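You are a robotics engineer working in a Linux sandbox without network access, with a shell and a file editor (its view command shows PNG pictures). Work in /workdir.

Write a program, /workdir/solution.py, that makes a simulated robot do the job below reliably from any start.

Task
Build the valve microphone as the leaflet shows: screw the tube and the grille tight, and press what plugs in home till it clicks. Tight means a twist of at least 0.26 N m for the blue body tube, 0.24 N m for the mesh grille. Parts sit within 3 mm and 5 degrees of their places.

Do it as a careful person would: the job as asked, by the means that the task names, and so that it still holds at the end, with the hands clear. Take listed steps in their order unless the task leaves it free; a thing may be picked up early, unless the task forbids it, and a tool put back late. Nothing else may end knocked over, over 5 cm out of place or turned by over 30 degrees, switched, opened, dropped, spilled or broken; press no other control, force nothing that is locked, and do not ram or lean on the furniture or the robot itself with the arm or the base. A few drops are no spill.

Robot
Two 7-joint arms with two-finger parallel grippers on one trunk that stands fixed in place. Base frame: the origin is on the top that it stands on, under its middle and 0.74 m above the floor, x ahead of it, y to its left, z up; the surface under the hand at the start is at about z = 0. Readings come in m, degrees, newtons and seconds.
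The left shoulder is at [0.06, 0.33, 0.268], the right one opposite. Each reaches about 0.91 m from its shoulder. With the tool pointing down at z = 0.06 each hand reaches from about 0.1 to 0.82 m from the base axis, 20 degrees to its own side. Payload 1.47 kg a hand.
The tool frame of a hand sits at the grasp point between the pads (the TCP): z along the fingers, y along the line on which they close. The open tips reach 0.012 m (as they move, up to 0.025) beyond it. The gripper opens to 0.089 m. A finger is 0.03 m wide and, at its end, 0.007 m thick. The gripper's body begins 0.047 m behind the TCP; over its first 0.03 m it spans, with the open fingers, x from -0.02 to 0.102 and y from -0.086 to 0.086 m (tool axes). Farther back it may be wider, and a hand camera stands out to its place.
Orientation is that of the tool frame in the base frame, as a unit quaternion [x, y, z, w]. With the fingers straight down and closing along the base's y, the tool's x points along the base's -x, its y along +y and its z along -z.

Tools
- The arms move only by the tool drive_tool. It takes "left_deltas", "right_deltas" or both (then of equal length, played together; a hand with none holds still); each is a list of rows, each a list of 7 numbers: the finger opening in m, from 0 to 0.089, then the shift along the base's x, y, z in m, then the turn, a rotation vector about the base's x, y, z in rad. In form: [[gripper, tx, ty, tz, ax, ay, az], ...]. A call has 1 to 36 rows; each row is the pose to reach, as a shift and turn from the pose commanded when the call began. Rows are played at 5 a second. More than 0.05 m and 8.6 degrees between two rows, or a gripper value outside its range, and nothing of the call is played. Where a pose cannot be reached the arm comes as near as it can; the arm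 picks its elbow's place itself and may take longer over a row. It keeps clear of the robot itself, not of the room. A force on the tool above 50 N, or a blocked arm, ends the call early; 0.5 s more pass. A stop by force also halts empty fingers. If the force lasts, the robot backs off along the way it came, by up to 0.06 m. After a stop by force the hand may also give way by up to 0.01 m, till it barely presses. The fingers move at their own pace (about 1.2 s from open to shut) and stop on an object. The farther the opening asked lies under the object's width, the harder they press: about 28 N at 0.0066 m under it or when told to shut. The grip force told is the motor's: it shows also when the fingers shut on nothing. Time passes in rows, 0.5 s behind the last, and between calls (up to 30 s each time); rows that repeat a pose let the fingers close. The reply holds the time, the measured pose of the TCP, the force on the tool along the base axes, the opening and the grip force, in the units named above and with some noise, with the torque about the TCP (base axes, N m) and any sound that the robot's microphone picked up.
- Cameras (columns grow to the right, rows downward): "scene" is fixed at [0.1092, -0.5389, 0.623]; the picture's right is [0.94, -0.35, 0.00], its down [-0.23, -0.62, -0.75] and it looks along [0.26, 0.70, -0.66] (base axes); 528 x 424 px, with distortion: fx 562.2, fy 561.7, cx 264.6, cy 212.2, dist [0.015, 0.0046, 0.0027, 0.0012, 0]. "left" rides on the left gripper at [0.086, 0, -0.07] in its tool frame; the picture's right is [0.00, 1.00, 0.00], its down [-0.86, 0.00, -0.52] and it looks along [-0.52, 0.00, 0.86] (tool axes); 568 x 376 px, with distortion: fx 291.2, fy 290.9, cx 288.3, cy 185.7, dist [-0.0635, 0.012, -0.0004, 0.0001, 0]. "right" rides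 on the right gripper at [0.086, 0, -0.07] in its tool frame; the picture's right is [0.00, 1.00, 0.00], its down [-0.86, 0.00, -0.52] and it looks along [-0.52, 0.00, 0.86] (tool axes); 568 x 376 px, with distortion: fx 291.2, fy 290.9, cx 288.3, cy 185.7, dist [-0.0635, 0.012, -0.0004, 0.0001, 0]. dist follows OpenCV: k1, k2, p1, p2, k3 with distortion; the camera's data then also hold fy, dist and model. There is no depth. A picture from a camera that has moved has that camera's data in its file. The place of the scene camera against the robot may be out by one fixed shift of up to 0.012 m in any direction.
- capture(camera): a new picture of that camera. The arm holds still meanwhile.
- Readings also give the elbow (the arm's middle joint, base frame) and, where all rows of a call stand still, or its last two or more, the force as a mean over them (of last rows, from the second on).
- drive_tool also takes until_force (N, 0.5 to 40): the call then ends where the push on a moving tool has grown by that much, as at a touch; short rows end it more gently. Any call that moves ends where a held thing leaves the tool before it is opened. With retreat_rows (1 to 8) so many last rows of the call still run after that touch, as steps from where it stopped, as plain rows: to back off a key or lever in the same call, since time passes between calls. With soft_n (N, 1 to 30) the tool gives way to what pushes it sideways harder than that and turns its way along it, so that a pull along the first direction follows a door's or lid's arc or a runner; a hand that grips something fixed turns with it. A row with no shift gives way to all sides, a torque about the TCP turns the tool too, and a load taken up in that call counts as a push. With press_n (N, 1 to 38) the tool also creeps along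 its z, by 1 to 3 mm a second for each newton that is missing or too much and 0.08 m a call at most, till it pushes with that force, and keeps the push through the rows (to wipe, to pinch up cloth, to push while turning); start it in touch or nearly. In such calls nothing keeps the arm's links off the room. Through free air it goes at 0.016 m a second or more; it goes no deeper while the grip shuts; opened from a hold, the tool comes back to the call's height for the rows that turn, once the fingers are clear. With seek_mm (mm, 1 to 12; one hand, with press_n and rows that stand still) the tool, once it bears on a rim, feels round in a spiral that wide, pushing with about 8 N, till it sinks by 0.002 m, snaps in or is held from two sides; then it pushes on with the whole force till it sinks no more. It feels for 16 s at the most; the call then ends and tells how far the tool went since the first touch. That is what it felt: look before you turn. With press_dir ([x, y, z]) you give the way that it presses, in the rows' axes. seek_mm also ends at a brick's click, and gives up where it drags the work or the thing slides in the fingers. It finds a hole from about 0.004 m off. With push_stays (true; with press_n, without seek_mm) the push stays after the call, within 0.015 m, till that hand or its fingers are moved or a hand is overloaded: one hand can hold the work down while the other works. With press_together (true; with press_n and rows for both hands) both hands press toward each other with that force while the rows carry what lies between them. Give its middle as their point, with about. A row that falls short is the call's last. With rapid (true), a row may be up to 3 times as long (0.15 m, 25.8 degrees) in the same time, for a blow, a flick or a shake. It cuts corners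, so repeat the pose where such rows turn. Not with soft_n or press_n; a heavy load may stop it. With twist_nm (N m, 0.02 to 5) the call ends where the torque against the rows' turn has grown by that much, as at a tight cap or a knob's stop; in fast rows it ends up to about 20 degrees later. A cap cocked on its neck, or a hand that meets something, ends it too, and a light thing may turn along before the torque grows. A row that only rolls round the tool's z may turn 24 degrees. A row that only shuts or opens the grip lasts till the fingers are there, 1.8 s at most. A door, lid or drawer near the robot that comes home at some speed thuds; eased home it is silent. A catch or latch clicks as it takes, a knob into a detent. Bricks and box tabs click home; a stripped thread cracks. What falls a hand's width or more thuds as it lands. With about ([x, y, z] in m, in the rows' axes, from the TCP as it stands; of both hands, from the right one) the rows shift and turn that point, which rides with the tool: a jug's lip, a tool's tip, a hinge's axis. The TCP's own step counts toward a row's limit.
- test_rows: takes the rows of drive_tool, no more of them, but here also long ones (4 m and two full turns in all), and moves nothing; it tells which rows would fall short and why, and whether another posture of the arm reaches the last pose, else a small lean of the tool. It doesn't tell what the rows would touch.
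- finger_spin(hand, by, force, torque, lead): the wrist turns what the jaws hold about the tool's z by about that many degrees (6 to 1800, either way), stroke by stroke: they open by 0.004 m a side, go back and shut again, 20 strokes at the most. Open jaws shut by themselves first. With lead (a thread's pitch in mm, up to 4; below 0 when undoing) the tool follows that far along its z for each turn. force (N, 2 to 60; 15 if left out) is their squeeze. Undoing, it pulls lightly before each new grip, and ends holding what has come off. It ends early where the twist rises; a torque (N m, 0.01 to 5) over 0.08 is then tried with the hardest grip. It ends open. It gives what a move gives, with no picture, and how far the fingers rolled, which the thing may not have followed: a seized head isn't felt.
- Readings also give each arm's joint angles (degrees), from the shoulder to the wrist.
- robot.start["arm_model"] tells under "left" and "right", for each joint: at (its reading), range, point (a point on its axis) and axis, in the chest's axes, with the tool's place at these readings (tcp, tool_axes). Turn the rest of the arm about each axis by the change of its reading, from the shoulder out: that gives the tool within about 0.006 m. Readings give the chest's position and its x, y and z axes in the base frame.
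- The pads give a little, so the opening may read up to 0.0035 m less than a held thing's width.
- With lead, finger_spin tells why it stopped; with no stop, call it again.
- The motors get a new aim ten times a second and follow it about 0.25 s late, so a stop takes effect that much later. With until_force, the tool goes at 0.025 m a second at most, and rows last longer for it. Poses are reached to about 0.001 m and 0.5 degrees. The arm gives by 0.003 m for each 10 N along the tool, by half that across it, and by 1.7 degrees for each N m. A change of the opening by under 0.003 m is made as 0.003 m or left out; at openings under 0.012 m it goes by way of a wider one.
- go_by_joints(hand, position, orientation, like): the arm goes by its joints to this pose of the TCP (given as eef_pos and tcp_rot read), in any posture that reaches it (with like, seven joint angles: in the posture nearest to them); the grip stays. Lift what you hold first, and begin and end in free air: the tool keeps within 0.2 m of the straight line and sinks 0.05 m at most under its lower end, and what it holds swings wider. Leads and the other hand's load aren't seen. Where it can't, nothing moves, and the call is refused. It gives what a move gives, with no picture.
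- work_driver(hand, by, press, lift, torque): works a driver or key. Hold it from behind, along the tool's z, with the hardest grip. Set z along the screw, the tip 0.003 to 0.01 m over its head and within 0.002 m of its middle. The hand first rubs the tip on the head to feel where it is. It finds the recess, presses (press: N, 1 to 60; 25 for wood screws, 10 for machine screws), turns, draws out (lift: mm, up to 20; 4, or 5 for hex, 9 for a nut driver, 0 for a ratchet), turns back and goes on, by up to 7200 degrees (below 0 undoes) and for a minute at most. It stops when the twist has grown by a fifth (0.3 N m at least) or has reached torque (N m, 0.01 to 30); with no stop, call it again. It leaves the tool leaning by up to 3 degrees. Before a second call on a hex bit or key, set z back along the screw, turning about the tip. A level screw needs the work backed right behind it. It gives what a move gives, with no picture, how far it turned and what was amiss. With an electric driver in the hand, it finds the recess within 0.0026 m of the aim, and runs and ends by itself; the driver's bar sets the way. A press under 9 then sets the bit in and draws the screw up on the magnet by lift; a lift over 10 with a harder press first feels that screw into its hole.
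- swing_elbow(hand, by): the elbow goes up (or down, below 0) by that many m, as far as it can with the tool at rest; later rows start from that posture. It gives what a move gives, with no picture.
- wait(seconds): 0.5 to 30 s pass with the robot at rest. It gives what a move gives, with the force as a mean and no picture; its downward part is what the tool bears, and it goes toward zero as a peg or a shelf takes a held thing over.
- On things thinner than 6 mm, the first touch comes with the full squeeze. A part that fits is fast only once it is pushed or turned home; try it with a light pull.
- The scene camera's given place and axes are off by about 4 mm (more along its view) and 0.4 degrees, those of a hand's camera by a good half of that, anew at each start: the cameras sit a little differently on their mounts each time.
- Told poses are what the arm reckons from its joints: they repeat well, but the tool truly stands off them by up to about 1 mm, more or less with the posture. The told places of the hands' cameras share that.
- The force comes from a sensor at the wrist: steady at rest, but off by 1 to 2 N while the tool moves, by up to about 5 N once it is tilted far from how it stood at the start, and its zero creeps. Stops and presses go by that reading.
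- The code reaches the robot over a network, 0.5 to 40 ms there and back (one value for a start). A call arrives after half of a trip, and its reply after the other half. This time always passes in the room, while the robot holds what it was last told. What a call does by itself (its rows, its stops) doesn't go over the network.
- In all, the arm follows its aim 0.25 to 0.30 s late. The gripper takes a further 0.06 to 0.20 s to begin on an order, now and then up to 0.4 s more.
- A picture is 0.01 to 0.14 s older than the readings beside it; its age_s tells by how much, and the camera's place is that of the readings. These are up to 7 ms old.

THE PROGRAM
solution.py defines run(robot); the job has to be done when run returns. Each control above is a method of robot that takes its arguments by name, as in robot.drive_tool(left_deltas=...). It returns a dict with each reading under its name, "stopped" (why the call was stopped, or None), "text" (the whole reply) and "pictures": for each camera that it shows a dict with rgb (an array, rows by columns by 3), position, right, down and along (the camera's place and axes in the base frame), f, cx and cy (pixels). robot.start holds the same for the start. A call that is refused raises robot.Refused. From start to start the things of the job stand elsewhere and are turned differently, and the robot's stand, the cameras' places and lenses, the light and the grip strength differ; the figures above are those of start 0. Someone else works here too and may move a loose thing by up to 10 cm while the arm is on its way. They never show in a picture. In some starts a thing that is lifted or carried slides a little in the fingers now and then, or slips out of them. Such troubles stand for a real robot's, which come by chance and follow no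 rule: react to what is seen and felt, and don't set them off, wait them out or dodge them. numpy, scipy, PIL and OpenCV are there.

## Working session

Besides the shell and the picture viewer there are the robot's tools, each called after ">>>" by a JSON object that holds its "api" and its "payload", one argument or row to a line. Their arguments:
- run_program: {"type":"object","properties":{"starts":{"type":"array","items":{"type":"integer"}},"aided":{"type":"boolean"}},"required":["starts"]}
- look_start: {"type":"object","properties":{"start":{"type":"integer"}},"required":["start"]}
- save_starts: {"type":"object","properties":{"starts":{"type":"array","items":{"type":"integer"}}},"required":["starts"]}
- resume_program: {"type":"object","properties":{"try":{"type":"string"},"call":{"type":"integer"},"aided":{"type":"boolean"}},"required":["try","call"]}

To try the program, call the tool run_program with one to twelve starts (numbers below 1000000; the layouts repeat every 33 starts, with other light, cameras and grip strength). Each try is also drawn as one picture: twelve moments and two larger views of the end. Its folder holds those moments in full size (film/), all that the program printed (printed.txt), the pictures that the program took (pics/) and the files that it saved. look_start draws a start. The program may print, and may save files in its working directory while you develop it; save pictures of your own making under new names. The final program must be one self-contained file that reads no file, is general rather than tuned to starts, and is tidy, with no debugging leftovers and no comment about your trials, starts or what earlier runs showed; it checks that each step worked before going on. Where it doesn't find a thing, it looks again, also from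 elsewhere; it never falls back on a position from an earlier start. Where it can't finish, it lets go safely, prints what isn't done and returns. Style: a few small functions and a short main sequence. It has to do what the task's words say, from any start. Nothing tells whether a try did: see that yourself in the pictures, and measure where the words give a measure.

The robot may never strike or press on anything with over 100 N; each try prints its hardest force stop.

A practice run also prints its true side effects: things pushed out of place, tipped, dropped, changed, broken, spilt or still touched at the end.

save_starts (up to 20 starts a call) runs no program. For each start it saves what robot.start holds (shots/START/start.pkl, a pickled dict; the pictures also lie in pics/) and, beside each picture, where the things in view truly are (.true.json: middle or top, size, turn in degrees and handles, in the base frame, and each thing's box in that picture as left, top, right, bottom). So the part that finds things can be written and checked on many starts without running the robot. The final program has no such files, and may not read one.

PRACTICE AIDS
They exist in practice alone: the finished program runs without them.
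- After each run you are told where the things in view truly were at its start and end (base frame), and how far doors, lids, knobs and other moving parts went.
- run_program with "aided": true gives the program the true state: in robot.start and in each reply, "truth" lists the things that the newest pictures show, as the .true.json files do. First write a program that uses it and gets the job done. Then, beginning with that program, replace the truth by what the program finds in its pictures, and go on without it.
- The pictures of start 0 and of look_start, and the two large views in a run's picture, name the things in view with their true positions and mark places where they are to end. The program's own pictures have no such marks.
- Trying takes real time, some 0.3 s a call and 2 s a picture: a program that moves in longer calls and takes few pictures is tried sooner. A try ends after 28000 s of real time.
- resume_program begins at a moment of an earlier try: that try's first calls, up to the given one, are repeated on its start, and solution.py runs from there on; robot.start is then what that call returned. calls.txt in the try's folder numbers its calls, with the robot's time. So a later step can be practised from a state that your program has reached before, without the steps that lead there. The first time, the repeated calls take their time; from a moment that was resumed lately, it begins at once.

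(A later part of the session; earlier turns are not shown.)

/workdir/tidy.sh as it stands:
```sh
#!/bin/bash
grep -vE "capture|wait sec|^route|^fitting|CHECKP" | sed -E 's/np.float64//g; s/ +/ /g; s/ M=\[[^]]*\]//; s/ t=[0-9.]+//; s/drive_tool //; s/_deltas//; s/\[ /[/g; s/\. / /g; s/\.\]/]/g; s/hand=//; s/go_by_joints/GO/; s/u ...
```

>>> {"api": "run_program", "payload": {
  "starts": [14,18,19,20,2,4,6,7,8,10,11,13],
  "aided": true
}}

```text
start 14: the program ran to its end; ended at 1970 s after 1289 calls; force stops 0; side effects: none; picture: runs/035_start14/film.png
truly, at the start (base frame, m): microphone base middle [0.25, -0.037, 0.042], turned -24.0 degrees; rubber ring middle [0.414, 0.07, 0.009], turned -178.0 degrees; brass ring middle [0.25, -0.23, 0.013], turned -90.0 degrees; copper transformer middle [0.256, 0.152, 0.016], turned 143.0 degrees; red capacitor middle [0.295, 0.261, 0.015], turned -176.0 degrees; glass valve middle [0.257, 0.272, 0.017], turned 16.0 degrees; circuit board middle [0.396, 0.131, 0.013], turned -24.0 degrees; blue body tube middle [0.395, -0.241, 0.035], turned -90.0 degrees; gold capsule middle [0.301, -0.328, 0.015], turned -87.0 degrees; mesh grille middle [0.298, -0.497, 0.033], turned -112.0 degrees; metal post middle [0.37, -0.297, 0.072], turned -90.0 degrees; pop screen middle [0.37, -0.38, 0.062], turned -90.0 degrees; purple parts board middle [0.31, -0.305, 0.017], turned -90.0 degrees; microphone leaflet middle [0.616, -0.111, 0.133], turned -90.0 degrees; cassette case middle [0.663, -0.404, 0.026], turned -93.0 degrees; beige parts board middle [0.31, 0.185, 0.011], turned -90.0 degrees
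truly, at the end (base frame, m): microphone base middle [0.25, -0.035, 0.042], turned -23.0 degrees; rubber ring middle [0.25, -0.035, 0.065], turned -120.0 degrees; brass ring middle [0.25, -0.035, 0.152], turned 106.0 degrees; blue body tube middle [0.25, -0.035, 0.117], turned 17.0 degrees; mesh grille middle [0.25, -0.035, 0.189], turned -12.0 degrees; metal post middle [0.228, -0.086, 0.077], turned 154.0 degrees; pop screen middle [0.228, -0.086, 0.177], turned 157.0 degrees; yellow sock middle [0.354, 0.742, 0.026], its own corners (two of the hem, then the upper outer ends) [[0.314, 0.697, 0.005], [0.361, 0.782, 0.015], [0.342, 0.805, 0.006], [0.399, 0.784, 0.01]], the middle of its top edge [0.378, 0.708, 0.023], 28% lying open; yellow sock middle [0.353, 0.59, 0.021], its own corners (two of the hem, then the upper outer ends) [[0.286, 0.566, 0.005], [0.371, 0.555, 0.026], [0.366, 0.604, 0.006], [0.381, 0.649, 0.009]], the middle of its top edge [0.325, 0.622, 0.03], 32% lying open; grey basket middle [0.225, 0.672, 0.035], turned -90.0 degrees; stage towel middle [0.11, 0.655, 0.027], its own corners [[0.086, 0.719, 0.007], [0.243, 0.678, 0.015], [0.226, 0.546, 0.007], [0.01, 0.564, 0.06]], 35% lying open; red t-shirt middle [0.626, 0.684, 0.05], its own corners (two of the hem, then the upper outer ends) [[0.725, 0.64, 0.006], [0.692, 0.659, 0.005], [0.723, 0.723, 0.034], [0.722, 0.709, 0.008]], the middle of its top edge [0.567, 0.705, 0.083], 12% lying open
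circuit board: the circuit board did not go in
finished 1282 calls 148 s cpu

start 18: the program ran to its end; ended at 1823 s after 1158 calls; force stops 0; side effects: none; picture: runs/035_start18/film.png
truly, at the start (base frame, m): microphone base middle [0.359, -0.158, 0.042], turned -23.0 degrees; rubber ring middle [0.408, -0.008, 0.01], turned 81.0 degrees; brass ring middle [0.325, -0.333, 0.013], turned 30.0 degrees; copper transformer middle [0.331, 0.048, 0.016], turned 90.0 degrees; red capacitor middle [0.186, 0.031, 0.005], turned 136.0 degrees; glass valve middle [0.263, 0.209, 0.008], turned 161.0 degrees; circuit board middle [0.23, 0.028, 0.016], turned -33.0 degrees; blue body tube middle [0.431, -0.309, 0.031], turned -47.0 degrees; gold capsule middle [0.25, -0.41, 0.03], turned -90.0 degrees; mesh grille middle [0.331, -0.46, 0.035], turned 10.0 degrees; metal post middle [0.37, -0.397, 0.072], turned -90.0 degrees; pop screen middle [0.37, -0.48, 0.062], turned -90.0 degrees; microphone leaflet middle [0.613, -0.128, 0.133], turned -90.0 degrees; beige parts board middle [0.31, 0.085, 0.011], turned -90.0 degrees; purple parts board middle [0.31, -0.405, 0.017], turned -90.0 degrees; cassette case middle [0.663, -0.504, 0.026], turned -93.0 degrees
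truly, at the end (base frame, m): microphone base middle [0.358, -0.158, 0.042], turned -22.0 degrees; rubber ring middle [0.358, -0.157, 0.065], turned 138.0 degrees; brass ring middle [0.358, -0.158, 0.152], turned -102.0 degrees; blue body tube middle [0.358, -0.158, 0.117], turned -95.0 degrees; mesh grille middle [0.358, -0.158, 0.189], turned -138.0 degrees; metal post middle [0.337, -0.21, 0.077], turned 157.0 degrees; pop screen middle [0.337, -0.21, 0.177], turned -22.0 degrees
finished 1158 calls 169 s cpu

start 19: the program ran to its end; ended at 3554 s after 2279 calls; force stops 0; side effects: mk post is still touched; picture: runs/035_start19/film.png
truly, at the start (base frame, m): microphone base middle [0.245, 0.218, 0.042], turned -95.0 degrees; rubber ring middle [0.384, 0.459, 0.013], turned 24.0 degrees; brass ring middle [0.233, 0.08, 0.01], turned -154.0 degrees; copper transformer middle [0.29, 0.541, 0.012], turned 99.0 degrees; glass valve middle [0.245, 0.592, 0.008], turned 156.0 degrees; circuit board middle [0.369, 0.515, 0.013], turned 81.0 degrees; blue body tube middle [0.333, 0.065, 0.035], turned 64.0 degrees; gold capsule middle [0.32, -0.164, 0.015], turned -161.0 degrees; mesh grille middle [0.284, -0.078, 0.036], turned -91.0 degrees; metal post middle [0.37, -0.047, 0.072], turned -90.0 degrees; pop screen middle [0.37, -0.13, 0.062], turned -90.0 degrees; beige parts board middle [0.327, 0.43, 0.011], turned -86.0 degrees; purple parts board middle [0.31, -0.055, 0.017], turned -90.0 degrees; microphone leaflet middle [0.594, 0.212, 0.133], turned -79.0 degrees; teal t-shirt middle [0.614, 0.682, 0.048], its own corners (two of the hem, then the upper outer ends) [[0.52, 0.674, 0.008], [0.625, 0.701, 0.006], [0.534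, 0.553, 0.016], [0.545, 0.742, 0.005]], the middle of its top edge [0.725, 0.65, 0.009], 12% lying open; yellow sock middle [0.353, 0.84, 0.021], its own corners (two of the hem, then the upper outer ends) [[0.286, 0.816, 0.005], [0.371, 0.805, 0.026], [0.366, 0.854, 0.006], [0.381, 0.899, 0.009]], the middle of its top edge [0.325, 0.872, 0.03], 32% lying open
truly, at the end (base frame, m): microphone base middle [0.245, 0.216, 0.042], turned -96.0 degrees; rubber ring middle [0.245, 0.215, 0.065], turned 71.0 degrees; brass ring middle [0.246, 0.217, 0.152], turned -127.0 degrees; blue body tube middle [0.245, 0.216, 0.117], turned 169.0 degrees; mesh grille middle [0.245, 0.216, 0.189], turned 75.0 degrees; metal post middle [0.301, 0.032, 0.017], turned -8.0 degrees; pop screen middle [0.37, -0.13, 0.062], turned -90.0 degrees; purple parts board middle [0.31, -0.055, 0.017], turned -90.0 degrees; microphone leaflet middle [0.594, 0.212, 0.133], turned -79.0 degrees; green parts board middle [0.37, -0.12, -0.218], turned -90.0 degrees; beige parts board middle [0.327, 0.43, 0.011], turned -86.0 degrees; cassette case middle [0.663, -0.154, 0.026], turned -93.0 degrees; cassette case middle [0.665, -0.15, 0.009], turned -84.0 degrees
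capacitor: the fingers did not close on the capacitor as they should
rubber ring: the fingers did not close on the rubber ring as they should
capsule: the capsule did not click home
capsule: the capsule did not click home
capsule: the capsule did not go in
post: the post did not go in
post: the post did not go in
post: the post did not click home
post: the fingers did not close on the post as they should
post: the fingers did not close on the post as they should
gave up on the post

start 20: the program ran to its end; ended at 1630 s after 980 calls; force stops 0; side effects: mk gasket is still touched; picture: runs/035_start20/film.png
truly, at the start (base frame, m): microphone base middle [0.212, 0.221, 0.042], turned 175.0 degrees; rubber ring middle [0.305, 0.51, 0.013], turned 83.0 degrees; brass ring middle [0.362, 0.115, 0.004], turned 11.0 degrees; copper transformer middle [0.308, 0.422, 0.016], turned 83.0 degrees; red capacitor middle [0.316, 0.341, 0.014], turned 104.0 degrees; glass valve middle [0.215, 0.581, 0.008], turned -156.0 degrees; circuit board middle [0.376, 0.494, 0.009], turned 147.0 degrees; blue body tube middle [0.203, 0.064, 0.035], turned 15.0 degrees; gold capsule middle [0.282, -0.128, 0.015], turned 168.0 degrees; metal post middle [0.32, -0.047, 0.072], turned -90.0 degrees; pop screen middle [0.32, -0.13, 0.062], turned -90.0 degrees; microphone leaflet middle [0.556, 0.21, 0.133], turned -86.0 degrees; cassette case middle [0.613, -0.154, 0.026], turned -93.0 degrees; teal t-shirt middle [0.564, 0.682, 0.048], its own corners (two of the hem, then the upper outer ends) [[0.47, 0.674, 0.008], [0.575, 0.701, 0.006], [0.484, 0.553, 0.016], [0.495, 0.742, 0.005]], the middle of its top edge [0.675, 0.65, 0.009], 12% lying open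; beige parts board middle [0.26, 0.435, 0.011], turned -90.0 degrees; purple parts board middle [0.26, -0.055, 0.017], turned -90.0 degrees
truly, at the end (base frame, m): microphone base middle [0.212, 0.221, 0.042], turned 175.0 degrees; rubber ring middle [0.212, 0.22, 0.189], turned 157.0 degrees; brass ring middle [0.362, 0.115, 0.004], turned 11.0 degrees; copper transformer middle [0.219, 0.209, 0.092], turned -164.0 degrees; red capacitor middle [0.202, 0.212, 0.099], turned 154.0 degrees; glass valve middle [0.213, 0.234, 0.105], turned -139.0 degrees; circuit board middle [0.212, 0.221, 0.125], turned 175.0 degrees; blue body tube middle [0.203, 0.064, 0.035], turned 15.0 degrees; mesh grille middle [0.2, -0.135, 0.042], turned -90.0 degrees; metal post middle [0.32, -0.047, 0.072], turned -90.0 degrees; beige parts board middle [0.26, 0.435, 0.011], turned -90.0 degrees; purple parts board middle [0.26, -0.055, 0.017], turned -90.0 degrees; microphone leaflet middle [0.556, 0.21, 0.133], turned -86.0 degrees; teal t-shirt middle [0.564, 0.682, 0.048], its own corners (two of the hem, then the upper outer ends) [[0.47, 0.674, 0.008], [0.575, 0.701, 0.006], [0.484, 0.553, 0.016], [0.495, 0.742, 0.005]], the middle of its top edge [0.675, 0.65, 0.009], 12% lying open; grey basket middle [0.175, 0.922, 0.035], turned -90.0 degrees; cream basket middle [0.572, 0.8, 0.04], turned -90.0 degrees
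circuit board: no hand can bring the circuit board to its place
circuit board: the circuit board slipped from the fingers
rubber ring: the right arm did not get where it should
rubber ring: the left arm finds no way
rubber ring: the left arm was stopped on its way
rubber ring: the right arm did not get where it should
rubber ring: the left arm finds no way
gave up on the rubber ring

start 2: the program ran to its end; ended at 2149 s after 1420 calls; force stops 0; side effects: none; picture: runs/035_start2/film.png
truly, at the start (base frame, m): microphone base middle [0.27, 0.225, 0.042], turned 172.0 degrees; rubber ring middle [0.426, 0.534, 0.009], turned 96.0 degrees; brass ring middle [0.272, 0.026, 0.013], turned 146.0 degrees; copper transformer middle [0.368, 0.523, 0.016], turned -155.0 degrees; red capacitor middle [0.424, 0.433, 0.012], turned -26.0 degrees; glass valve middle [0.27, 0.57, 0.008], turned -168.0 degrees; circuit board middle [0.291, 0.425, 0.013], turned 127.0 degrees; blue body tube middle [0.354, 0.027, 0.035], turned -104.0 degrees; gold capsule middle [0.342, -0.149, 0.015], turned 135.0 degrees; mesh grille middle [0.358, -0.227, 0.027], turned 47.0 degrees; metal post middle [0.374, -0.049, 0.072], turned -88.0 degrees; pop screen middle [0.377, -0.132, 0.062], turned -88.0 degrees; beige parts board middle [0.31, 0.435, 0.011], turned -90.0 degrees; purple parts board middle [0.314, -0.059, 0.017], turned -88.0 degrees; microphone leaflet middle [0.597, 0.231, 0.133], turned -89.0 degrees; cassette case middle [0.663, -0.154, 0.026], turned -93.0 degrees
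truly, at the end (base frame, m): microphone base middle [0.269, 0.225, 0.042], turned 172.0 degrees; rubber ring middle [0.27, 0.224, 0.065], turned -70.0 degrees; brass ring middle [0.269, 0.225, 0.152], turned -85.0 degrees; blue body tube middle [0.269, 0.225, 0.117], turned -100.0 degrees; mesh grille middle [0.269, 0.225, 0.189], turned 62.0 degrees; metal post middle [0.277, 0.28, 0.077], turned 172.0 degrees; pop screen middle [0.277, 0.28, 0.177], turned -7.0 degrees; yellow sock middle [0.353, 0.84, 0.021], its own corners (two of the hem, then the upper outer ends) [[0.286, 0.816, 0.005], [0.371, 0.805, 0.026], [0.366, 0.854, 0.006], [0.381, 0.899, 0.009]], the middle of its top edge [0.325, 0.872, 0.03], 32% lying open; grey basket middle [0.225, 0.922, 0.035], turned -90.0 degrees; teal t-shirt middle [0.614, 0.682, 0.048], its own corners (two of the hem, then the upper outer ends) [[0.52, 0.674, 0.008], [0.625, 0.701, 0.006], [0.534, 0.553, 0.016], [0.545, 0.742, 0.005]], the middle of its top edge [0.725, 0.65, 0.009], 12% lying open; yellow sock middle [0.354, 0.992, 0.026], its own corners (two of the hem, then the upper outer ends) [[0.314, 0.947, 0.005], [0.361, 1.032, 0.015], [0.342, 1.055, 0.006], [0.399, 1.034, 0.01]], the middle of its top edge [0.378, 0.958, 0.023], 28% lying open; stage towel middle [0.11, 0.905, 0.027], its own corners [[0.086, 0.969, 0.007], [0.243, 0.928, 0.015], [0.226, 0.796, 0.007], [0.01, 0.814, 0.06]], 35% lying open; cream basket middle [0.622, 0.8, 0.04], turned -90.0 degrees; beige parts board middle [0.31, 0.435, 0.011], turned -90.0 degrees
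brass ring: the brass ring slipped from the fingers
grille: the left arm finds no way
post: the post did not go in
finished 1413 calls 169 s cpu

start 4: the program ran to its end; ended at 1971 s after 1193 calls; force stops 0; side effects: none; picture: runs/035_start4/film.png
truly, at the start (base frame, m): microphone base middle [0.265, 0.183, 0.042], turned -80.0 degrees; rubber ring middle [0.377, 0.498, 0.01], turned 22.0 degrees; brass ring middle [0.242, 0.024, 0.013], turned -149.0 degrees; copper transformer middle [0.171, 0.357, 0.016], turned -9.0 degrees; red capacitor middle [0.21, 0.47, 0.014], turned 59.0 degrees; glass valve middle [0.207, 0.576, 0.008], turned -167.0 degrees; circuit board middle [0.359, 0.364, 0.013], turned -167.0 degrees; blue body tube middle [0.332, 0.022, 0.035], turned 66.0 degrees; mesh grille middle [0.234, -0.23, 0.027], turned -26.0 degrees; metal post middle [0.32, -0.047, 0.072], turned -90.0 degrees; pop screen middle [0.32, -0.13, 0.062], turned -90.0 degrees; microphone leaflet middle [0.556, 0.163, 0.133], turned -91.0 degrees; teal t-shirt middle [0.564, 0.683, 0.048], its own corners (two of the hem, then the upper outer ends) [[0.47, 0.674, 0.008], [0.574, 0.702, 0.006], [0.483, 0.554, 0.016], [0.495, 0.742, 0.005]], the middle of its top edge [0.674, 0.65, 0.009], 12% lying open; beige parts board middle [0.26, 0.435, 0.011], turned -90.0 degrees; cassette case middle [0.613, -0.154, 0.026], turned -93.0 degrees; purple parts board middle [0.26, -0.055, 0.017], turned -90.0 degrees
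truly, at the end (base frame, m): microphone base middle [0.264, 0.182, 0.042], turned -77.0 degrees; rubber ring middle [0.265, 0.181, 0.065], turned -44.0 degrees; brass ring middle [0.265, 0.183, 0.152], turned 131.0 degrees; blue body tube middle [0.264, 0.182, 0.117], turned -160.0 degrees; mesh grille middle [0.264, 0.182, 0.189], turned 161.0 degrees; metal post middle [0.21, 0.17, 0.077], turned -78.0 degrees; pop screen middle [0.21, 0.17, 0.177], turned -78.0 degrees; teal t-shirt middle [0.564, 0.683, 0.048], its own corners (two of the hem, then the upper outer ends) [[0.47, 0.674, 0.008], [0.574, 0.702, 0.006], [0.483, 0.554, 0.016], [0.495, 0.742, 0.005]], the middle of its top edge [0.674, 0.65, 0.009], 12% lying open; cream basket middle [0.572, 0.8, 0.04], turned -90.0 degrees; grey basket middle [0.175, 0.922, 0.035], turned -90.0 degrees; beige parts board middle [0.26, 0.435, 0.011], turned -90.0 degrees
capacitor: no hand reaches the capacitor
capacitor: no hand reaches the capacitor
finished 1191 calls 227 s cpu

start 6: the program ran to its end; ended at 1781 s after 1126 calls; force stops 0; side effects: none; picture: runs/035_start6/film.png
truly, at the start (base frame, m): microphone base middle [0.295, -0.05, 0.042], turned -90.0 degrees; rubber ring middle [0.403, 0.232, 0.013], turned -143.0 degrees; brass ring middle [0.25, -0.23, 0.013], turned -90.0 degrees; copper transformer middle [0.346, 0.069, 0.007], turned 162.0 degrees; red capacitor middle [0.271, 0.278, 0.014], turned -177.0 degrees; glass valve middle [0.25, 0.245, 0.037], turned -90.0 degrees; circuit board middle [0.257, 0.085, 0.013], turned -122.0 degrees; blue body tube middle [0.329, -0.15, 0.029], turned 138.0 degrees; gold capsule middle [0.313, -0.332, 0.015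], turned 78.0 degrees; mesh grille middle [0.348, -0.468, 0.033], turned -121.0 degrees; metal post middle [0.37, -0.297, 0.072], turned -90.0 degrees; pop screen middle [0.37, -0.38, 0.062], turned -91.0 degrees; purple parts board middle [0.31, -0.305, 0.017], turned -90.0 degrees; microphone leaflet middle [0.594, -0.048, 0.133], turned -95.0 degrees; beige parts board middle [0.31, 0.185, 0.011], turned -90.0 degrees; cassette case middle [0.663, -0.404, 0.026], turned -93.0 degrees
truly, at the end (base frame, m): microphone base middle [0.295, -0.049, 0.042], turned -93.0 degrees; rubber ring middle [0.295, -0.049, 0.065], turned -11.0 degrees; brass ring middle [0.295, -0.05, 0.152], turned 114.0 degrees; blue body tube middle [0.295, -0.049, 0.117], turned -78.0 degrees; mesh grille middle [0.295, -0.049, 0.189], turned -131.0 degrees; metal post middle [0.239, -0.047, 0.077], turned 87.0 degrees; pop screen middle [0.239, -0.047, 0.177], turned -91.0 degrees; yellow sock middle [0.354, 0.742, 0.026], its own corners (two of the hem, then the upper outer ends) [[0.314, 0.697, 0.005], [0.361, 0.782, 0.015], [0.342, 0.805, 0.006], [0.399, 0.784, 0.01]], the middle of its top edge [0.378, 0.708, 0.023], 28% lying open; yellow sock middle [0.353, 0.59, 0.021], its own corners (two of the hem, then the upper outer ends) [[0.286, 0.566, 0.005], [0.371, 0.555, 0.026], [0.366, 0.604, 0.006], [0.381, 0.649, 0.009]], the middle of its top edge [0.325, 0.622, 0.03], 32% lying open; grey basket middle [0.225, 0.672, 0.035], turned -90.0 degrees; stage towel middle [0.11, 0.655, 0.027], its own corners [[0.086, 0.719, 0.007], [0.243, 0.678, 0.015], [0.226, 0.546, 0.007], [0.01, 0.564, 0.06]], 35% lying open; red t-shirt middle [0.626, 0.684, 0.05], its own corners (two of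 the hem, then the upper outer ends) [[0.725, 0.64, 0.006], [0.692, 0.659, 0.005], [0.723, 0.723, 0.034], [0.722, 0.709, 0.008]], the middle of its top edge [0.567, 0.705, 0.083], 12% lying open
finished 1121 calls 152 s cpu

start 7: the program ran to its end; ended at 2391 s after 1592 calls; force stops 0; side effects: none; picture: runs/035_start7/film.png
truly, at the start (base frame, m): microphone base middle [0.318, -0.038, 0.042], turned 177.0 degrees; rubber ring middle [0.303, 0.251, 0.013], turned -174.0 degrees; brass ring middle [0.233, -0.206, 0.013], turned -114.0 degrees; copper transformer middle [0.388, 0.327, 0.007], turned -73.0 degrees; red capacitor middle [0.281, 0.197, 0.014], turned -167.0 degrees; glass valve middle [0.25, 0.245, 0.037], turned -90.0 degrees; circuit board middle [0.399, 0.22, 0.01], turned 101.0 degrees; blue body tube middle [0.356, -0.147, 0.026], turned 79.0 degrees; gold capsule middle [0.328, -0.322, 0.015], turned 81.0 degrees; mesh grille middle [0.312, -0.429, 0.035], turned -174.0 degrees; metal post middle [0.37, -0.297, 0.072], turned -90.0 degrees; pop screen middle [0.37, -0.38, 0.062], turned -90.0 degrees; beige parts board middle [0.31, 0.185, 0.011], turned -90.0 degrees; microphone leaflet middle [0.556, -0.04, 0.133], turned -94.0 degrees; purple parts board middle [0.31, -0.305, 0.017], turned -90.0 degrees; teal t-shirt middle [0.614, 0.432, 0.048], its own corners (two of the hem, then the upper outer ends) [[0.52, 0.424, 0.008], [0.625, 0.451, 0.006], [0.533, 0.303, 0.016], [0.545, 0.492, 0.005]], the middle of its top edge [0.724, 0.4, 0.009], 12% lying open
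truly, at the end (base frame, m): microphone base middle [0.317, -0.038, 0.042], turned 172.0 degrees; rubber ring middle [0.317, -0.038, 0.065], turned 174.0 degrees; brass ring middle [0.317, -0.038, 0.152], turned -154.0 degrees; blue body tube middle [0.317, -0.038, 0.117], turned 160.0 degrees; mesh grille middle [0.317, -0.038, 0.189], turned 175.0 degrees; metal post middle [0.325, 0.017, 0.077], turned 173.0 degrees; pop screen middle [0.325, 0.017, 0.177], turned 172.0 degrees; yellow sock middle [0.353, 0.59, 0.021], its own corners (two of the hem, then the upper outer ends) [[0.286, 0.566, 0.005], [0.371, 0.555, 0.026], [0.366, 0.604, 0.006], [0.381, 0.649, 0.009]], the middle of its top edge [0.325, 0.622, 0.03], 32% lying open; grey basket middle [0.225, 0.672, 0.035], turned -90.0 degrees; red t-shirt middle [0.626, 0.684, 0.05], its own corners (two of the hem, then the upper outer ends) [[0.725, 0.64, 0.006], [0.692, 0.659, 0.005], [0.723, 0.723, 0.034], [0.722, 0.709, 0.008]], the middle of its top edge [0.567, 0.705, 0.083], 12% lying open
post: the post did not click home
post: the post did not click home
post: the post did not click home
post: no hand reaches the post
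finished 1585 calls 173 s cpu

start 8: the program ran to its end; ended at 1704 s after 1070 calls; force stops 0; side effects: none; picture: runs/035_start8/film.png
truly, at the start (base frame, m): microphone base middle [0.33, 0.06, 0.042], turned 90.0 degrees; rubber ring middle [0.349, 0.297, 0.013], turned 113.0 degrees; brass ring middle [0.309, -0.129, 0.013], turned -151.0 degrees; copper transformer middle [0.361, 0.192, 0.016], turned 47.0 degrees; red capacitor middle [0.264, 0.429, 0.006], turned 130.0 degrees; glass valve middle [0.258, 0.355, 0.037], turned -92.0 degrees; circuit board middle [0.277, 0.252, 0.016], turned 11.0 degrees; blue body tube middle [0.404, -0.116, 0.035], turned -114.0 degrees; gold capsule middle [0.347, -0.242, 0.015], turned -57.0 degrees; mesh grille middle [0.33, -0.327, 0.035], turned -158.0 degrees; metal post middle [0.39, -0.192, 0.072], turned -84.0 degrees; pop screen middle [0.399, -0.275, 0.062], turned -84.0 degrees; microphone leaflet middle [0.606, 0.062, 0.133], turned -93.0 degrees; purple parts board middle [0.331, -0.206, 0.017], turned -84.0 degrees; beige parts board middle [0.316, 0.293, 0.011], turned -92.0 degrees; cassette case middle [0.663, -0.304, 0.026], turned -93.0 degrees
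truly, at the end (base frame, m): microphone base middle [0.327, 0.061, 0.042], turned 90.0 degrees; rubber ring middle [0.327, 0.061, 0.065], turned 21.0 degrees; brass ring middle [0.327, 0.06, 0.152], turned -64.0 degrees; blue body tube middle [0.327, 0.061, 0.117], turned 101.0 degrees; mesh grille middle [0.327, 0.061, 0.189], turned 32.0 degrees; metal post middle [0.383, 0.061, 0.077], turned -90.0 degrees; pop screen middle [0.383, 0.061, 0.177], turned 90.0 degrees; grey basket middle [0.225, 0.772, 0.035], turned -90.0 degrees; cream basket middle [0.622, 0.65, 0.04], turned -90.0 degrees; teal t-shirt middle [0.614, 0.533, 0.048], its own corners (two of the hem, then the upper outer ends) [[0.52, 0.524, 0.008], [0.624, 0.552, 0.006], [0.533, 0.404, 0.016], [0.545, 0.592, 0.005]], the middle of its top edge [0.724, 0.5, 0.009], 12% lying open
finished 1070 calls 153 s cpu

start 10: the program ran to its end; ended at 1986 s after 1256 calls; force stops 0; side effects: none; picture: runs/035_start10/film.png
truly, at the start (base frame, m): microphone base middle [0.279, 0.203, 0.042], turned -89.0 degrees; rubber ring middle [0.391, 0.514, 0.013], turned 17.0 degrees; brass ring middle [0.34, 0.073, 0.012], turned 17.0 degrees; copper transformer middle [0.422, 0.374, 0.016], turned 160.0 degrees; red capacitor middle [0.317, 0.331, 0.014], turned -123.0 degrees; glass valve middle [0.248, 0.599, 0.008], turned 103.0 degrees; circuit board middle [0.332, 0.376, 0.013], turned -150.0 degrees; blue body tube middle [0.42, 0.175, 0.026], turned -7.0 degrees; gold capsule middle [0.319, -0.189, 0.012], turned -152.0 degrees; mesh grille middle [0.307, -0.061, 0.036], turned -74.0 degrees; metal post middle [0.37, -0.047, 0.072], turned -90.0 degrees; pop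 screen middle [0.37, -0.13, 0.062], turned -90.0 degrees; beige parts board middle [0.327, 0.435, 0.011], turned -87.0 degrees; purple parts board middle [0.31, -0.055, 0.017], turned -90.0 degrees; microphone leaflet middle [0.596, 0.209, 0.133], turned -93.0 degrees; teal t-shirt middle [0.614, 0.682, 0.048], its own corners (two of the hem, then the upper outer ends) [[0.52, 0.674, 0.008], [0.625, 0.701, 0.006], [0.534, 0.553, 0.016], [0.545, 0.742, 0.005]], the middle of its top edge [0.725, 0.65, 0.009], 12% lying open
truly, at the end (base frame, m): microphone base middle [0.278, 0.204, 0.042], turned -89.0 degrees; rubber ring middle [0.278, 0.204, 0.065], turned 128.0 degrees; brass ring middle [0.278, 0.204, 0.152], turned -74.0 degrees; blue body tube middle [0.278, 0.204, 0.117], turned 21.0 degrees; mesh grille middle [0.278, 0.204, 0.189], turned -160.0 degrees; metal post middle [0.222, 0.203, 0.077], turned -91.0 degrees; pop screen middle [0.222, 0.203, 0.177], turned 90.0 degrees; yellow sock middle [0.353, 0.84, 0.021], its own corners (two of the hem, then the upper outer ends) [[0.286, 0.816, 0.005], [0.371, 0.805, 0.026], [0.366, 0.854, 0.006], [0.381, 0.899, 0.009]], the middle of its top edge [0.325, 0.872, 0.03], 32% lying open; grey basket middle [0.225, 0.922, 0.035], turned -90.0 degrees; teal t-shirt middle [0.614, 0.682, 0.048], its own corners (two of the hem, then the upper outer ends) [[0.52, 0.674, 0.008], [0.625, 0.701, 0.006], [0.534, 0.553, 0.016], [0.545, 0.742, 0.005]], the middle of its top edge [0.725, 0.65, 0.009], 12% lying open; cream basket middle [0.622, 0.8, 0.04], turned -90.0 degrees; beige parts board middle [0.327, 0.435, 0.011], turned -87.0 degrees
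grille: the right hand met something on its way
grille: the right hand met something on its way
grille: the right hand met something on its way
finished 1256 calls 172 s cpu

start 11: the program ran to its end; ended at 1574 s after 1024 calls; force stops 0; side effects: none; picture: runs/035_start11/film.png
truly, at the start (base frame, m): microphone base middle [0.285, -0.13, 0.042], turned -166.0 degrees; rubber ring middle [0.362, 0.192, 0.012], turned 79.0 degrees; brass ring middle [0.294, -0.277, 0.012], turned 24.0 degrees; copper transformer middle [0.225, 0.063, 0.016], turned 6.0 degrees; red capacitor middle [0.329, 0.02, 0.014], turned -21.0 degrees; glass valve middle [0.219, 0.223, 0.008], turned -42.0 degrees; circuit board middle [0.389, 0.058, 0.013], turned 175.0 degrees; blue body tube middle [0.41, -0.333, 0.035], turned -99.0 degrees; gold capsule middle [0.25, -0.41, 0.03], turned -90.0 degrees; mesh grille middle [0.301, -0.565, 0.027], turned 117.0 degrees; metal post middle [0.37, -0.397, 0.072], turned -90.0 degrees; pop screen middle [0.37, -0.48, 0.062], turned -90.0 degrees; microphone leaflet middle [0.61, -0.078, 0.133], turned -84.0 degrees; purple parts board middle [0.31, -0.405, 0.017], turned -90.0 degrees; beige parts board middle [0.31, 0.085, 0.011], turned -90.0 degrees; cassette case middle [0.663, -0.504, 0.026], turned -93.0 degrees
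truly, at the end (base frame, m): microphone base middle [0.283, -0.129, 0.042], turned -164.0 degrees; rubber ring middle [0.282, -0.129, 0.065], turned 87.0 degrees; brass ring middle [0.284, -0.129, 0.152], turned 37.0 degrees; blue body tube middle [0.283, -0.129, 0.117], turned 91.0 degrees; mesh grille middle [0.283, -0.129, 0.189], turned -156.0 degrees; metal post middle [0.268, -0.075, 0.077], turned 16.0 degrees; pop screen middle [0.268, -0.075, 0.177], turned 16.0 degrees
finished 1024 calls 121 s cpu

start 13: the program ran to its end; ended at 2263 s after 1425 calls; force stops 0; side effects: none; picture: runs/035_start13/film.png
truly, at the start (base frame, m): microphone base middle [0.206, -0.04, 0.042], turned -5.0 degrees; rubber ring middle [0.409, 0.3, 0.009], turned 91.0 degrees; brass ring middle [0.25, -0.176, 0.012], turned -69.0 degrees; copper transformer middle [0.285, 0.177, 0.016], turned 92.0 degrees; red capacitor middle [0.293, 0.109, 0.014], turned 47.0 degrees; glass valve middle [0.25, 0.245, 0.037], turned -90.0 degrees; circuit board middle [0.333, 0.146, 0.013], turned 8.0 degrees; blue body tube middle [0.324, -0.105, 0.026], turned -17.0 degrees; gold capsule middle [0.3, -0.479, 0.006], turned 75.0 degrees; mesh grille middle [0.314, -0.388, 0.036], turned 77.0 degrees; metal post middle [0.374, -0.298, 0.072], turned -91.0 degrees; pop screen middle [0.373, -0.381, 0.062], turned -91.0 degrees; purple parts board middle [0.314, -0.305, 0.017], turned -91.0 degrees; beige parts board middle [0.31, 0.185, 0.011], turned -90.0 degrees; microphone leaflet middle [0.595, -0.024, 0.133], turned -96.0 degrees; cassette case middle [0.663, -0.404, 0.026], turned -93.0 degrees
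truly, at the end (base frame, m): microphone base middle [0.207, -0.041, 0.042], turned -6.0 degrees; rubber ring middle [0.207, -0.041, 0.065], turned 128.0 degrees; brass ring middle [0.206, -0.041, 0.152], turned 14.0 degrees; blue body tube middle [0.207, -0.041, 0.117], turned -4.0 degrees; mesh grille middle [0.207, -0.041, 0.189], turned -116.0 degrees; pop screen middle [0.201, -0.096, 0.177], turned 174.0 degrees; yellow sock middle [0.354, 0.742, 0.026], its own corners (two of the hem, then the upper outer ends) [[0.314, 0.697, 0.005], [0.361, 0.782, 0.015], [0.342, 0.805, 0.006], [0.399, 0.784, 0.01]], the middle of its top edge [0.378, 0.708, 0.023], 28% lying open; yellow sock middle [0.353, 0.59, 0.021], its own corners (two of the hem, then the upper outer ends) [[0.286, 0.566, 0.005], [0.371, 0.555, 0.026], [0.366, 0.604, 0.006], [0.381, 0.649, 0.009]], the middle of its top edge [0.325, 0.622, 0.03], 32% lying open; grey basket middle [0.225, 0.672, 0.035], turned -90.0 degrees; stage towel middle [0.11, 0.655, 0.027], its own corners [[0.086, 0.719, 0.007], [0.243, 0.678, 0.015], [0.226, 0.546, 0.007], [0.01, 0.564, 0.06]], 35% lying open; red t-shirt middle [0.626, 0.684, 0.05], its own corners (two of the hem, then the upper outer ends) [[0.725, 0.64, 0.006], [0.692, 0.659, 0.005], [0.723, 0.723, 0.034], [0.722, 0.709, 0.008]], the middle of its top edge [0.567, 0.705, 0.083], 12% lying open
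transformer: no hand reaches the transformer
circuit board: the fingers did not close on the circuit board as they should
circuit board: the fingers did not close on the circuit board as they should
circuit board: the fingers did not close on the circuit board as they should
rubber ring: the fingers did not close on the rubber ring as they should
finished 1425 calls 245 s cpu
```

```bash
cd /workdir; for s in 7 19; do echo "=== $s"; awk '/CHECKPOINT [0-9]+ post/{f=1} f' runs/035_start$s/log.txt | grep -E "^(relate|entered|sought|pressed|TROUBLE|in hand|seat|DONE|put down|found post|found base|== CH)" | ./tidy.sh 230 | head -60; done
```

```text
=== 7
in hand post 0.56 c=[369.3 -297.1 102.3] tilt=0.5 c=[369.3 -297.1 102.3] tilt=0.4 0.10 TRUE [370 -297 102] tilt=0 yaw=-90.0
seat post [0.63 100 ]
in hand post 0.29 c=[322.4 19.8 108.4] tilt=2.6 c=[322.3 19.1 109.2] tilt=0.4 -0.16 TRUE [323 20 109] tilt=1 yaw=-8.0
relate post [0.36 0.59 0.18 0.55] [0.12 -0.09 -0.05] [0.09 0.02 -0.04] [-0.7 -3.68 -1.88] [0.04 -0.03 -0.05] [0.24 0.23 0.93] c=[322.3 19.9 108.4] tilt=2.6 TRUE [323 20 109] tilt=1 yaw=-8.0
in hand post 0.36 c=[323.4 15.5 100.3] tilt=2.3 c=[323.4 14.9 101.1] tilt=0.5 -0.21 TRUE [324 15 102] tilt=3 yaw=-10.0
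relate post [0.43 0.59 0.26 0.48] [-0.39 -0.05 0.39] [-0.18 0.21 0.06] [-0.27 -0.28 -0.22] [0.06 -0.04 0.06] [0.17 -0.12 0.5 ] c=[323.2 15 100.1] tilt=2.5 TRUE [324 15 102] tilt=3 yaw=-10.0
entered post 22.25 c=[323.6 14.9 96.6] tilt=0.3 TRUE [324 15 98] tilt=6 yaw=-10.0
sought post 35 33 18.81 c=[320.9 14.6 93.1] tilt=0.2 TRUE [322 14 95] tilt=7 yaw=-9.0
pressed post 24.52 -6.06 c=[314.8 12.9 68.2] tilt=2.9 TRUE [314 5 74] tilt=19 yaw=-9.0
TROUBLE the post did not click home
found base 0.40 c=[316.2 -39.6 39.7] tilt=0.4 TRUE [317 -38 42] tilt=0 yaw=172.0
seat post [2.57 100 ]
in hand post 0.34 c=[325.1 16.7 109.5] tilt=3.6 c=[325.6 17.3 108.3] tilt=0.4 0.08 TRUE [325 12 112] tilt=13 yaw=-9.0
relate post [0.43 0.6 0.16 0.58] [-0.06 -0.19 0.07] [0.13 0.1 -0.05] [-1.53 -3.07 -1.25] [0.28 -0.08 -0.24] [-0.64 0.79 0.14] c=[324.9 16.7 109.5] tilt=3.5 TRUE [325 12 112] tilt=13 yaw=-9.0
in hand post 0.35 c=[323.7 13.6 101.3] tilt=2.4 c=[323.9 14.4 100.7] tilt=0.2 0.09 TRUE [324 9 103] tilt=10 yaw=-8.0
relate post [0.39 0.62 0.24 0.59] [-0.2 0.01 0.13] [0.06 0.07 0.01] [0.25 0.5 -0.02] [0.17 -0.04 -0.16] [-0.23 0.89 0.06] c=[323.7 13.3 101.2] tilt=2.4 TRUE [324 9 103] tilt=10 yaw=-8.0
entered post 0.54 c=[324.6 15.1 74.3] tilt=0.3 TRUE [325 11 76] tilt=8 yaw=-8.0
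sought post 0 59 0.54 c=[324.6 15.1 74.3] tilt=0.3 TRUE [325 11 76] tilt=8 yaw=-8.0
pressed post 26.13 -5.41 c=[322.8 23.7 68.3] tilt=0.4 TRUE [323 14 74] tilt=17 yaw=-8.0
TROUBLE the post did not click home
found base 0.49 c=[316.5 -39.7 39 ] tilt=0.3 TRUE [317 -38 42] tilt=0 yaw=172.0
seat post [5.29 100 ]
in hand post 0.33 c=[326 16 106.7] tilt=2.6 c=[326.1 17.7 105.9] tilt=0.2 0.10 TRUE [325 8 112] tilt=16 yaw=-10.0
relate post [0.43 0.59 0.22 0.48] [0.13 0.26 -0.21] [-0.41 -0.23 0.13] [-1.15 -2.09 2.15] [-0.15 -0.09 -0.07] [-0.31 0.37 -1.13] c=[326.2 16.1 106.8] tilt=2.9 TRUE [325 8 112] tilt=16 yaw=-10.0
in hand post 0.31 c=[323.1 13.9 103.7] tilt=1.7 c=[323 15.2 103.2] tilt=0.3 0.19 TRUE [322 7 108] tilt=13 yaw=-9.0
relate post [0.4 0.58 0.35 0.47] [0.35 0.18 -0.43] [-0.27 -0.26 0.03] [0.21 0.92 1 ] [-0.1 -0.17 -0.04] [-0.19 0.78 -0.64] c=[323.4 14.2 104.1] tilt=1.9 TRUE [322 7 108] tilt=13 yaw=-9.0
entered post -1.34 c=[324.8 16.5 75.6] tilt=0.2 TRUE [324 9 79] tilt=11 yaw=-9.0
sought post 0 59 -1.34 c=[324.8 16.5 75.6] tilt=0.2 TRUE [324 9 79] tilt=11 yaw=-9.0
pressed post 16.91 -5.02 c=[322.4 13.9 72 ] tilt=1.1 TRUE [322 7 75] tilt=13 yaw=-9.0
TROUBLE the post did not click home
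put down post 0.73 [0.3 -0.24 0.13] 0.08
found base 0.44 c=[316.9 -39.7 41.8] tilt=0.1 TRUE [317 -38 42] tilt=0 yaw=172.0
found post 0.73 c=[335.7 -210 12.8] tilt=90.0 TRUE [336 -209 13] tilt=90 yaw=-52.0
in hand post 0.41 c=[319.6 -214.2 37.2] tilt=91.7 c=[319.9 -213.9 37.6] tilt=90.1 0.10 TRUE [321 -214 41] tilt=92 yaw=-52.0
seat post [100 100]
put down post 0.72 [0.29 0.22 0.04] 0.08
TROUBLE no hand reaches the post
found base 0.41 c=[316 -39.2 41.2] tilt=0.1 TRUE [317 -38 42] tilt=0 yaw=172.0
found post 0.69 c=[283.9 197.6 13.2] tilt=90.3 TRUE [285 198 13] tilt=90 yaw=83.0
in hand post 0.60 c=[278.6 199.9 41.6] tilt=90.0 c=[277.8 199.9 41.5] tilt=89.8 0.20 TRUE [278 200 42] tilt=90 yaw=83.0
seat post [0.62 100 ]
in hand post 0.30 c=[325.4 17.8 109.2] tilt=0.7 c=[325.2 17.4 108.5] tilt=0.1 0.10 TRUE [326 18 109] tilt=0 yaw=171.0
relate post [0.35 0.47 0.27 0.51] [-0.43 -0.02 -0.38] [-0.04 -0.68 0.04] [-0.04 -0.94 1.91] [-0.08 0.29 -0.17] [0.47 -0.67 -0.67] c=[325.4 18.3 108.9] tilt=0.0 TRUE [326 18 109] tilt=0 yaw=171.0
in hand post 0.33 c=[324.6 17.7 104.9] tilt=0.1 c=[324.7 17.3 104.5] tilt=0.1 0.10 TRUE [325 17 105] tilt=0 yaw=171.0
relate post [0.38 0.42 0.28 0.51] [-0.33 0.03 0.1 ] [-0.01 -0.24 0.02] [-0.03 0.13 0.25] [0.02 0.12 -0.3 ] [0.48 -0.23 -0.41] c=[324.6 17.7 104.6] tilt=0.3 TRUE [325 17 105] tilt=0 yaw=171.0
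entered post 20.67 c=[325.3 16.9 98.2] tilt=0.6 TRUE [326 16 98] tilt=1 yaw=172.0
sought post 6 56 18.51 c=[324.7 18.4 96.1] tilt=0.2 TRUE [325 18 96] tilt=0 yaw=172.0
pressed post 14.61 -1.02 c=[324.3 19.2 76.5] tilt=1.1 TRUE [325 18 77] tilt=0 yaw=173.0
DONE post c=[324.5 17.3 77.6] tilt=0.4 TRUE [325 17 77] tilt=0 yaw=173.0
in hand pop screen 0.60 c=[369.4 -379.1 91.6] tilt=0.9 c=[369.2 -379.1 91.6] tilt=0.1 0.52 TRUE [370 -380 92] tilt=0 yaw=-89.0
seat pop screen [0 0]
in hand pop screen 0.52 c=[324.1 17.9 205 ] tilt=1.4 c=[324.3 18.1 204.4] tilt=0.3 0.36 TRUE [324 18 205] tilt=1 yaw=172.0
relate pop screen [0.51 0.52 0.55 0.46] [-0.19 -0.07 0.33] [-0.01 -0.27 0.01] [0.85 -0.35 -0.54] [-0.11 0.06 -0.14] [0.7 -0.13 -0.35] c=[324.3 17.8 204.7] tilt=1.1 TRUE [324 18 205] tilt=1 yaw=172.0
in hand pop screen 0.54 c=[324.3 19.2 198.3] tilt=0.1 c=[324.7 18.9 198 ] tilt=0.2 0.39 TRUE [325 20 198] tilt=0 yaw=172.0
relate pop screen [0.49 0.51 0.59 0.47] [-0.75 0.03 0.3 ] [-0.03 -0.08 -0.1 ] [0.14 -0.04 -0.1 ] [-0.07 -0.03 -0.25] [0.6 0.15 -0.36] c=[325 19.1 198 ] tilt=0.2 TRUE [325 20 198] tilt=0 yaw=172.0
entered pop screen 13.61 c=[324.1 17.5 190.5] tilt=0.3 TRUE [324 18 191] tilt=0 yaw=172.0
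sought pop screen 4 57 11.92 c=[324.1 16.8 188.8] tilt=0.4 TRUE [324 17 189] tilt=1 yaw=172.0
pressed pop screen 19.00 0.13 c=[324.7 16.5 177 ] tilt=1.0 TRUE [325 17 177] tilt=0 yaw=172.0
DONE pop screen c=[324.4 17.8 176.9] tilt=0.5 TRUE [325 17 177] tilt=0 yaw=172.0
=== 19
in hand post 0.48 c=[370.3 -45.9 104.3] tilt=2.0 c=[370 -49.1 104.3] tilt=0.2 0.16 TRUE [370 -47 104] tilt=0 yaw=-91.0
seat post [8.48 100 ]
in hand post 0.54 c=[189.8 222.4 111.7] tilt=0.8 c=[189.9 222.7 110.7] tilt=0.1 0.15 TRUE [190 224 111] tilt=2 yaw=85.0
relate post [0.64 0.53 0.36 0.48] [0.14 -0.02 -0.09] [0 0.02 0.04] [-0.76 -1.24 0.53] [-0.18 -0.13 0.46] [-0.87 0.09 -0.26] c=[189.8 222.4 111.8] tilt=0.9 TRUE [190 224 111] tilt=2 yaw=85.0
in hand post 0.53 c=[188.9 222.4 105.2] tilt=0.3 c=[189.1 222.7 104.5] tilt=0.2 0.23 TRUE [190 225 104] tilt=2 yaw=83.0
relate post [0.65 0.54 0.34 0.47] [-0.04 -0.1 -0.05] [0.09 0 -0.04] [-1 -1.01 0.21] [0 0 -0.03] [-0.94 -0.06 -0.42] c=[188.7 222.3 105.2] tilt=0.4 TRUE [190 225 104] tilt=2 yaw=83.0
entered post 22.23 c=[188.1 222.7 100.3] tilt=0.1 TRUE [189 225 98] tilt=2 yaw=82.0
TROUBLE the post did not go in
found base 0.34 c=[246.9 214.4 43 ] tilt=0.1 TRUE [245 216 42] tilt=0 yaw=-96.0
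seat post [11.46 100 ]
in hand post 0.52 c=[189.3 222.7 110 ] tilt=0.6 c=[189.2 221.4 110.2] tilt=0.2 0.26 TRUE [190 224 108] tilt=2 yaw=83.0
relate post [0.59 0.52 0.04 0.46] [-0.22 0.01 0.34] [-0.04 0.01 -0.05] [-0.24 0.45 0.33] [-0.1 0.11 0.51] [0.15 -1.42 -0.1 ] c=[189.3 222.7 109.6] tilt=0.7 TRUE [190 224 108] tilt=2 yaw=83.0
in hand post 0.62 c=[188.5 221.7 104.3] tilt=0.8 c=[188.6 222.9 104.3] tilt=0.3 0.29 TRUE [189 224 103] tilt=2 yaw=83.0
relate post [0.61 0.44 0.05 0.44] [-0.71 -0.08 -0.2 ] [-0.13 -2.49 -0.12] [0.25 0 -0.41] [-0 0.03 0.15] [0.2 -0.85 -0.21] c=[188.4 221.1 103.9] tilt=2.1 TRUE [189 224 103] tilt=2 yaw=83.0
entered post 22.01 c=[189.9 223.2 99.4] tilt=0.7 TRUE [191 226 99] tilt=5 yaw=83.0
TROUBLE the post did not go in
found base 0.43 c=[246.5 215.7 42.4] tilt=0.1 TRUE [245 216 42] tilt=0 yaw=-96.0
seat post [13.02 100 ]
in hand post 0.52 c=[189.5 222.9 109.4] tilt=0.8 c=[189.3 223.3 109.8] tilt=0.5 0.21 TRUE [190 227 106] tilt=6 yaw=83.0
relate post [0.58 0.51 0.04 0.46] [-0.1 0.03 0 ] [-0.02 -0.05 -0.02] [0.21 -0.58 0.45] [-0.06 0.15 -0.01] [-0.33 -1.22 0.21] c=[189.5 222.8 109.3] tilt=0.9 TRUE [190 227 106] tilt=6 yaw=83.0
in hand post 0.43 c=[189 221 104.7] tilt=2.5 c=[189.2 222.3 104.8] tilt=0.2 0.22 TRUE [190 227 102] tilt=7 yaw=83.0
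relate post [0.56 0.46 0.09 0.46] [-0.86 -0.09 -0.09] [0 0.91 0.07] [0.25 0.81 -0.53] [-0.07 -0.08 0.1 ] [-0.19 -0.68 -0.21] c=[188.8 220.4 104 ] tilt=1.6 TRUE [190 227 102] tilt=7 yaw=83.0
entered post 7.65 c=[190.1 224.5 84.7] tilt=0.4 TRUE [192 231 83] tilt=10 yaw=82.0
sought post 0 59 7.65 c=[190.1 224.5 84.7] tilt=0.4 TRUE [192 231 83] tilt=10 yaw=82.0
pressed post 20.14 -16.56 c=[187.1 207.7 60.5] tilt=2.4 TRUE [191 226 73] tilt=25 yaw=82.0
TROUBLE the post did not click home
put down post 0.42 [0.3 0.02 0.13] 0.07
found base 0.37 c=[245.5 214.1 42.2] tilt=0.3 TRUE [245 216 42] tilt=0 yaw=-96.0
found post 0.57 c=[301.2 31.2 11.8] tilt=82.5 TRUE [303 32 16] tilt=90 yaw=89.0
TROUBLE the fingers did not close on the post as they should
found base 0.35 c=[246.2 215 42.3] tilt=0.3 TRUE [245 216 42] tilt=0 yaw=-96.0
found post 0.50 c=[300.7 31.9 13.8] tilt=91.3 TRUE [300 32 16] tilt=90 yaw=83.0
TROUBLE the fingers did not close on the post as they should
```

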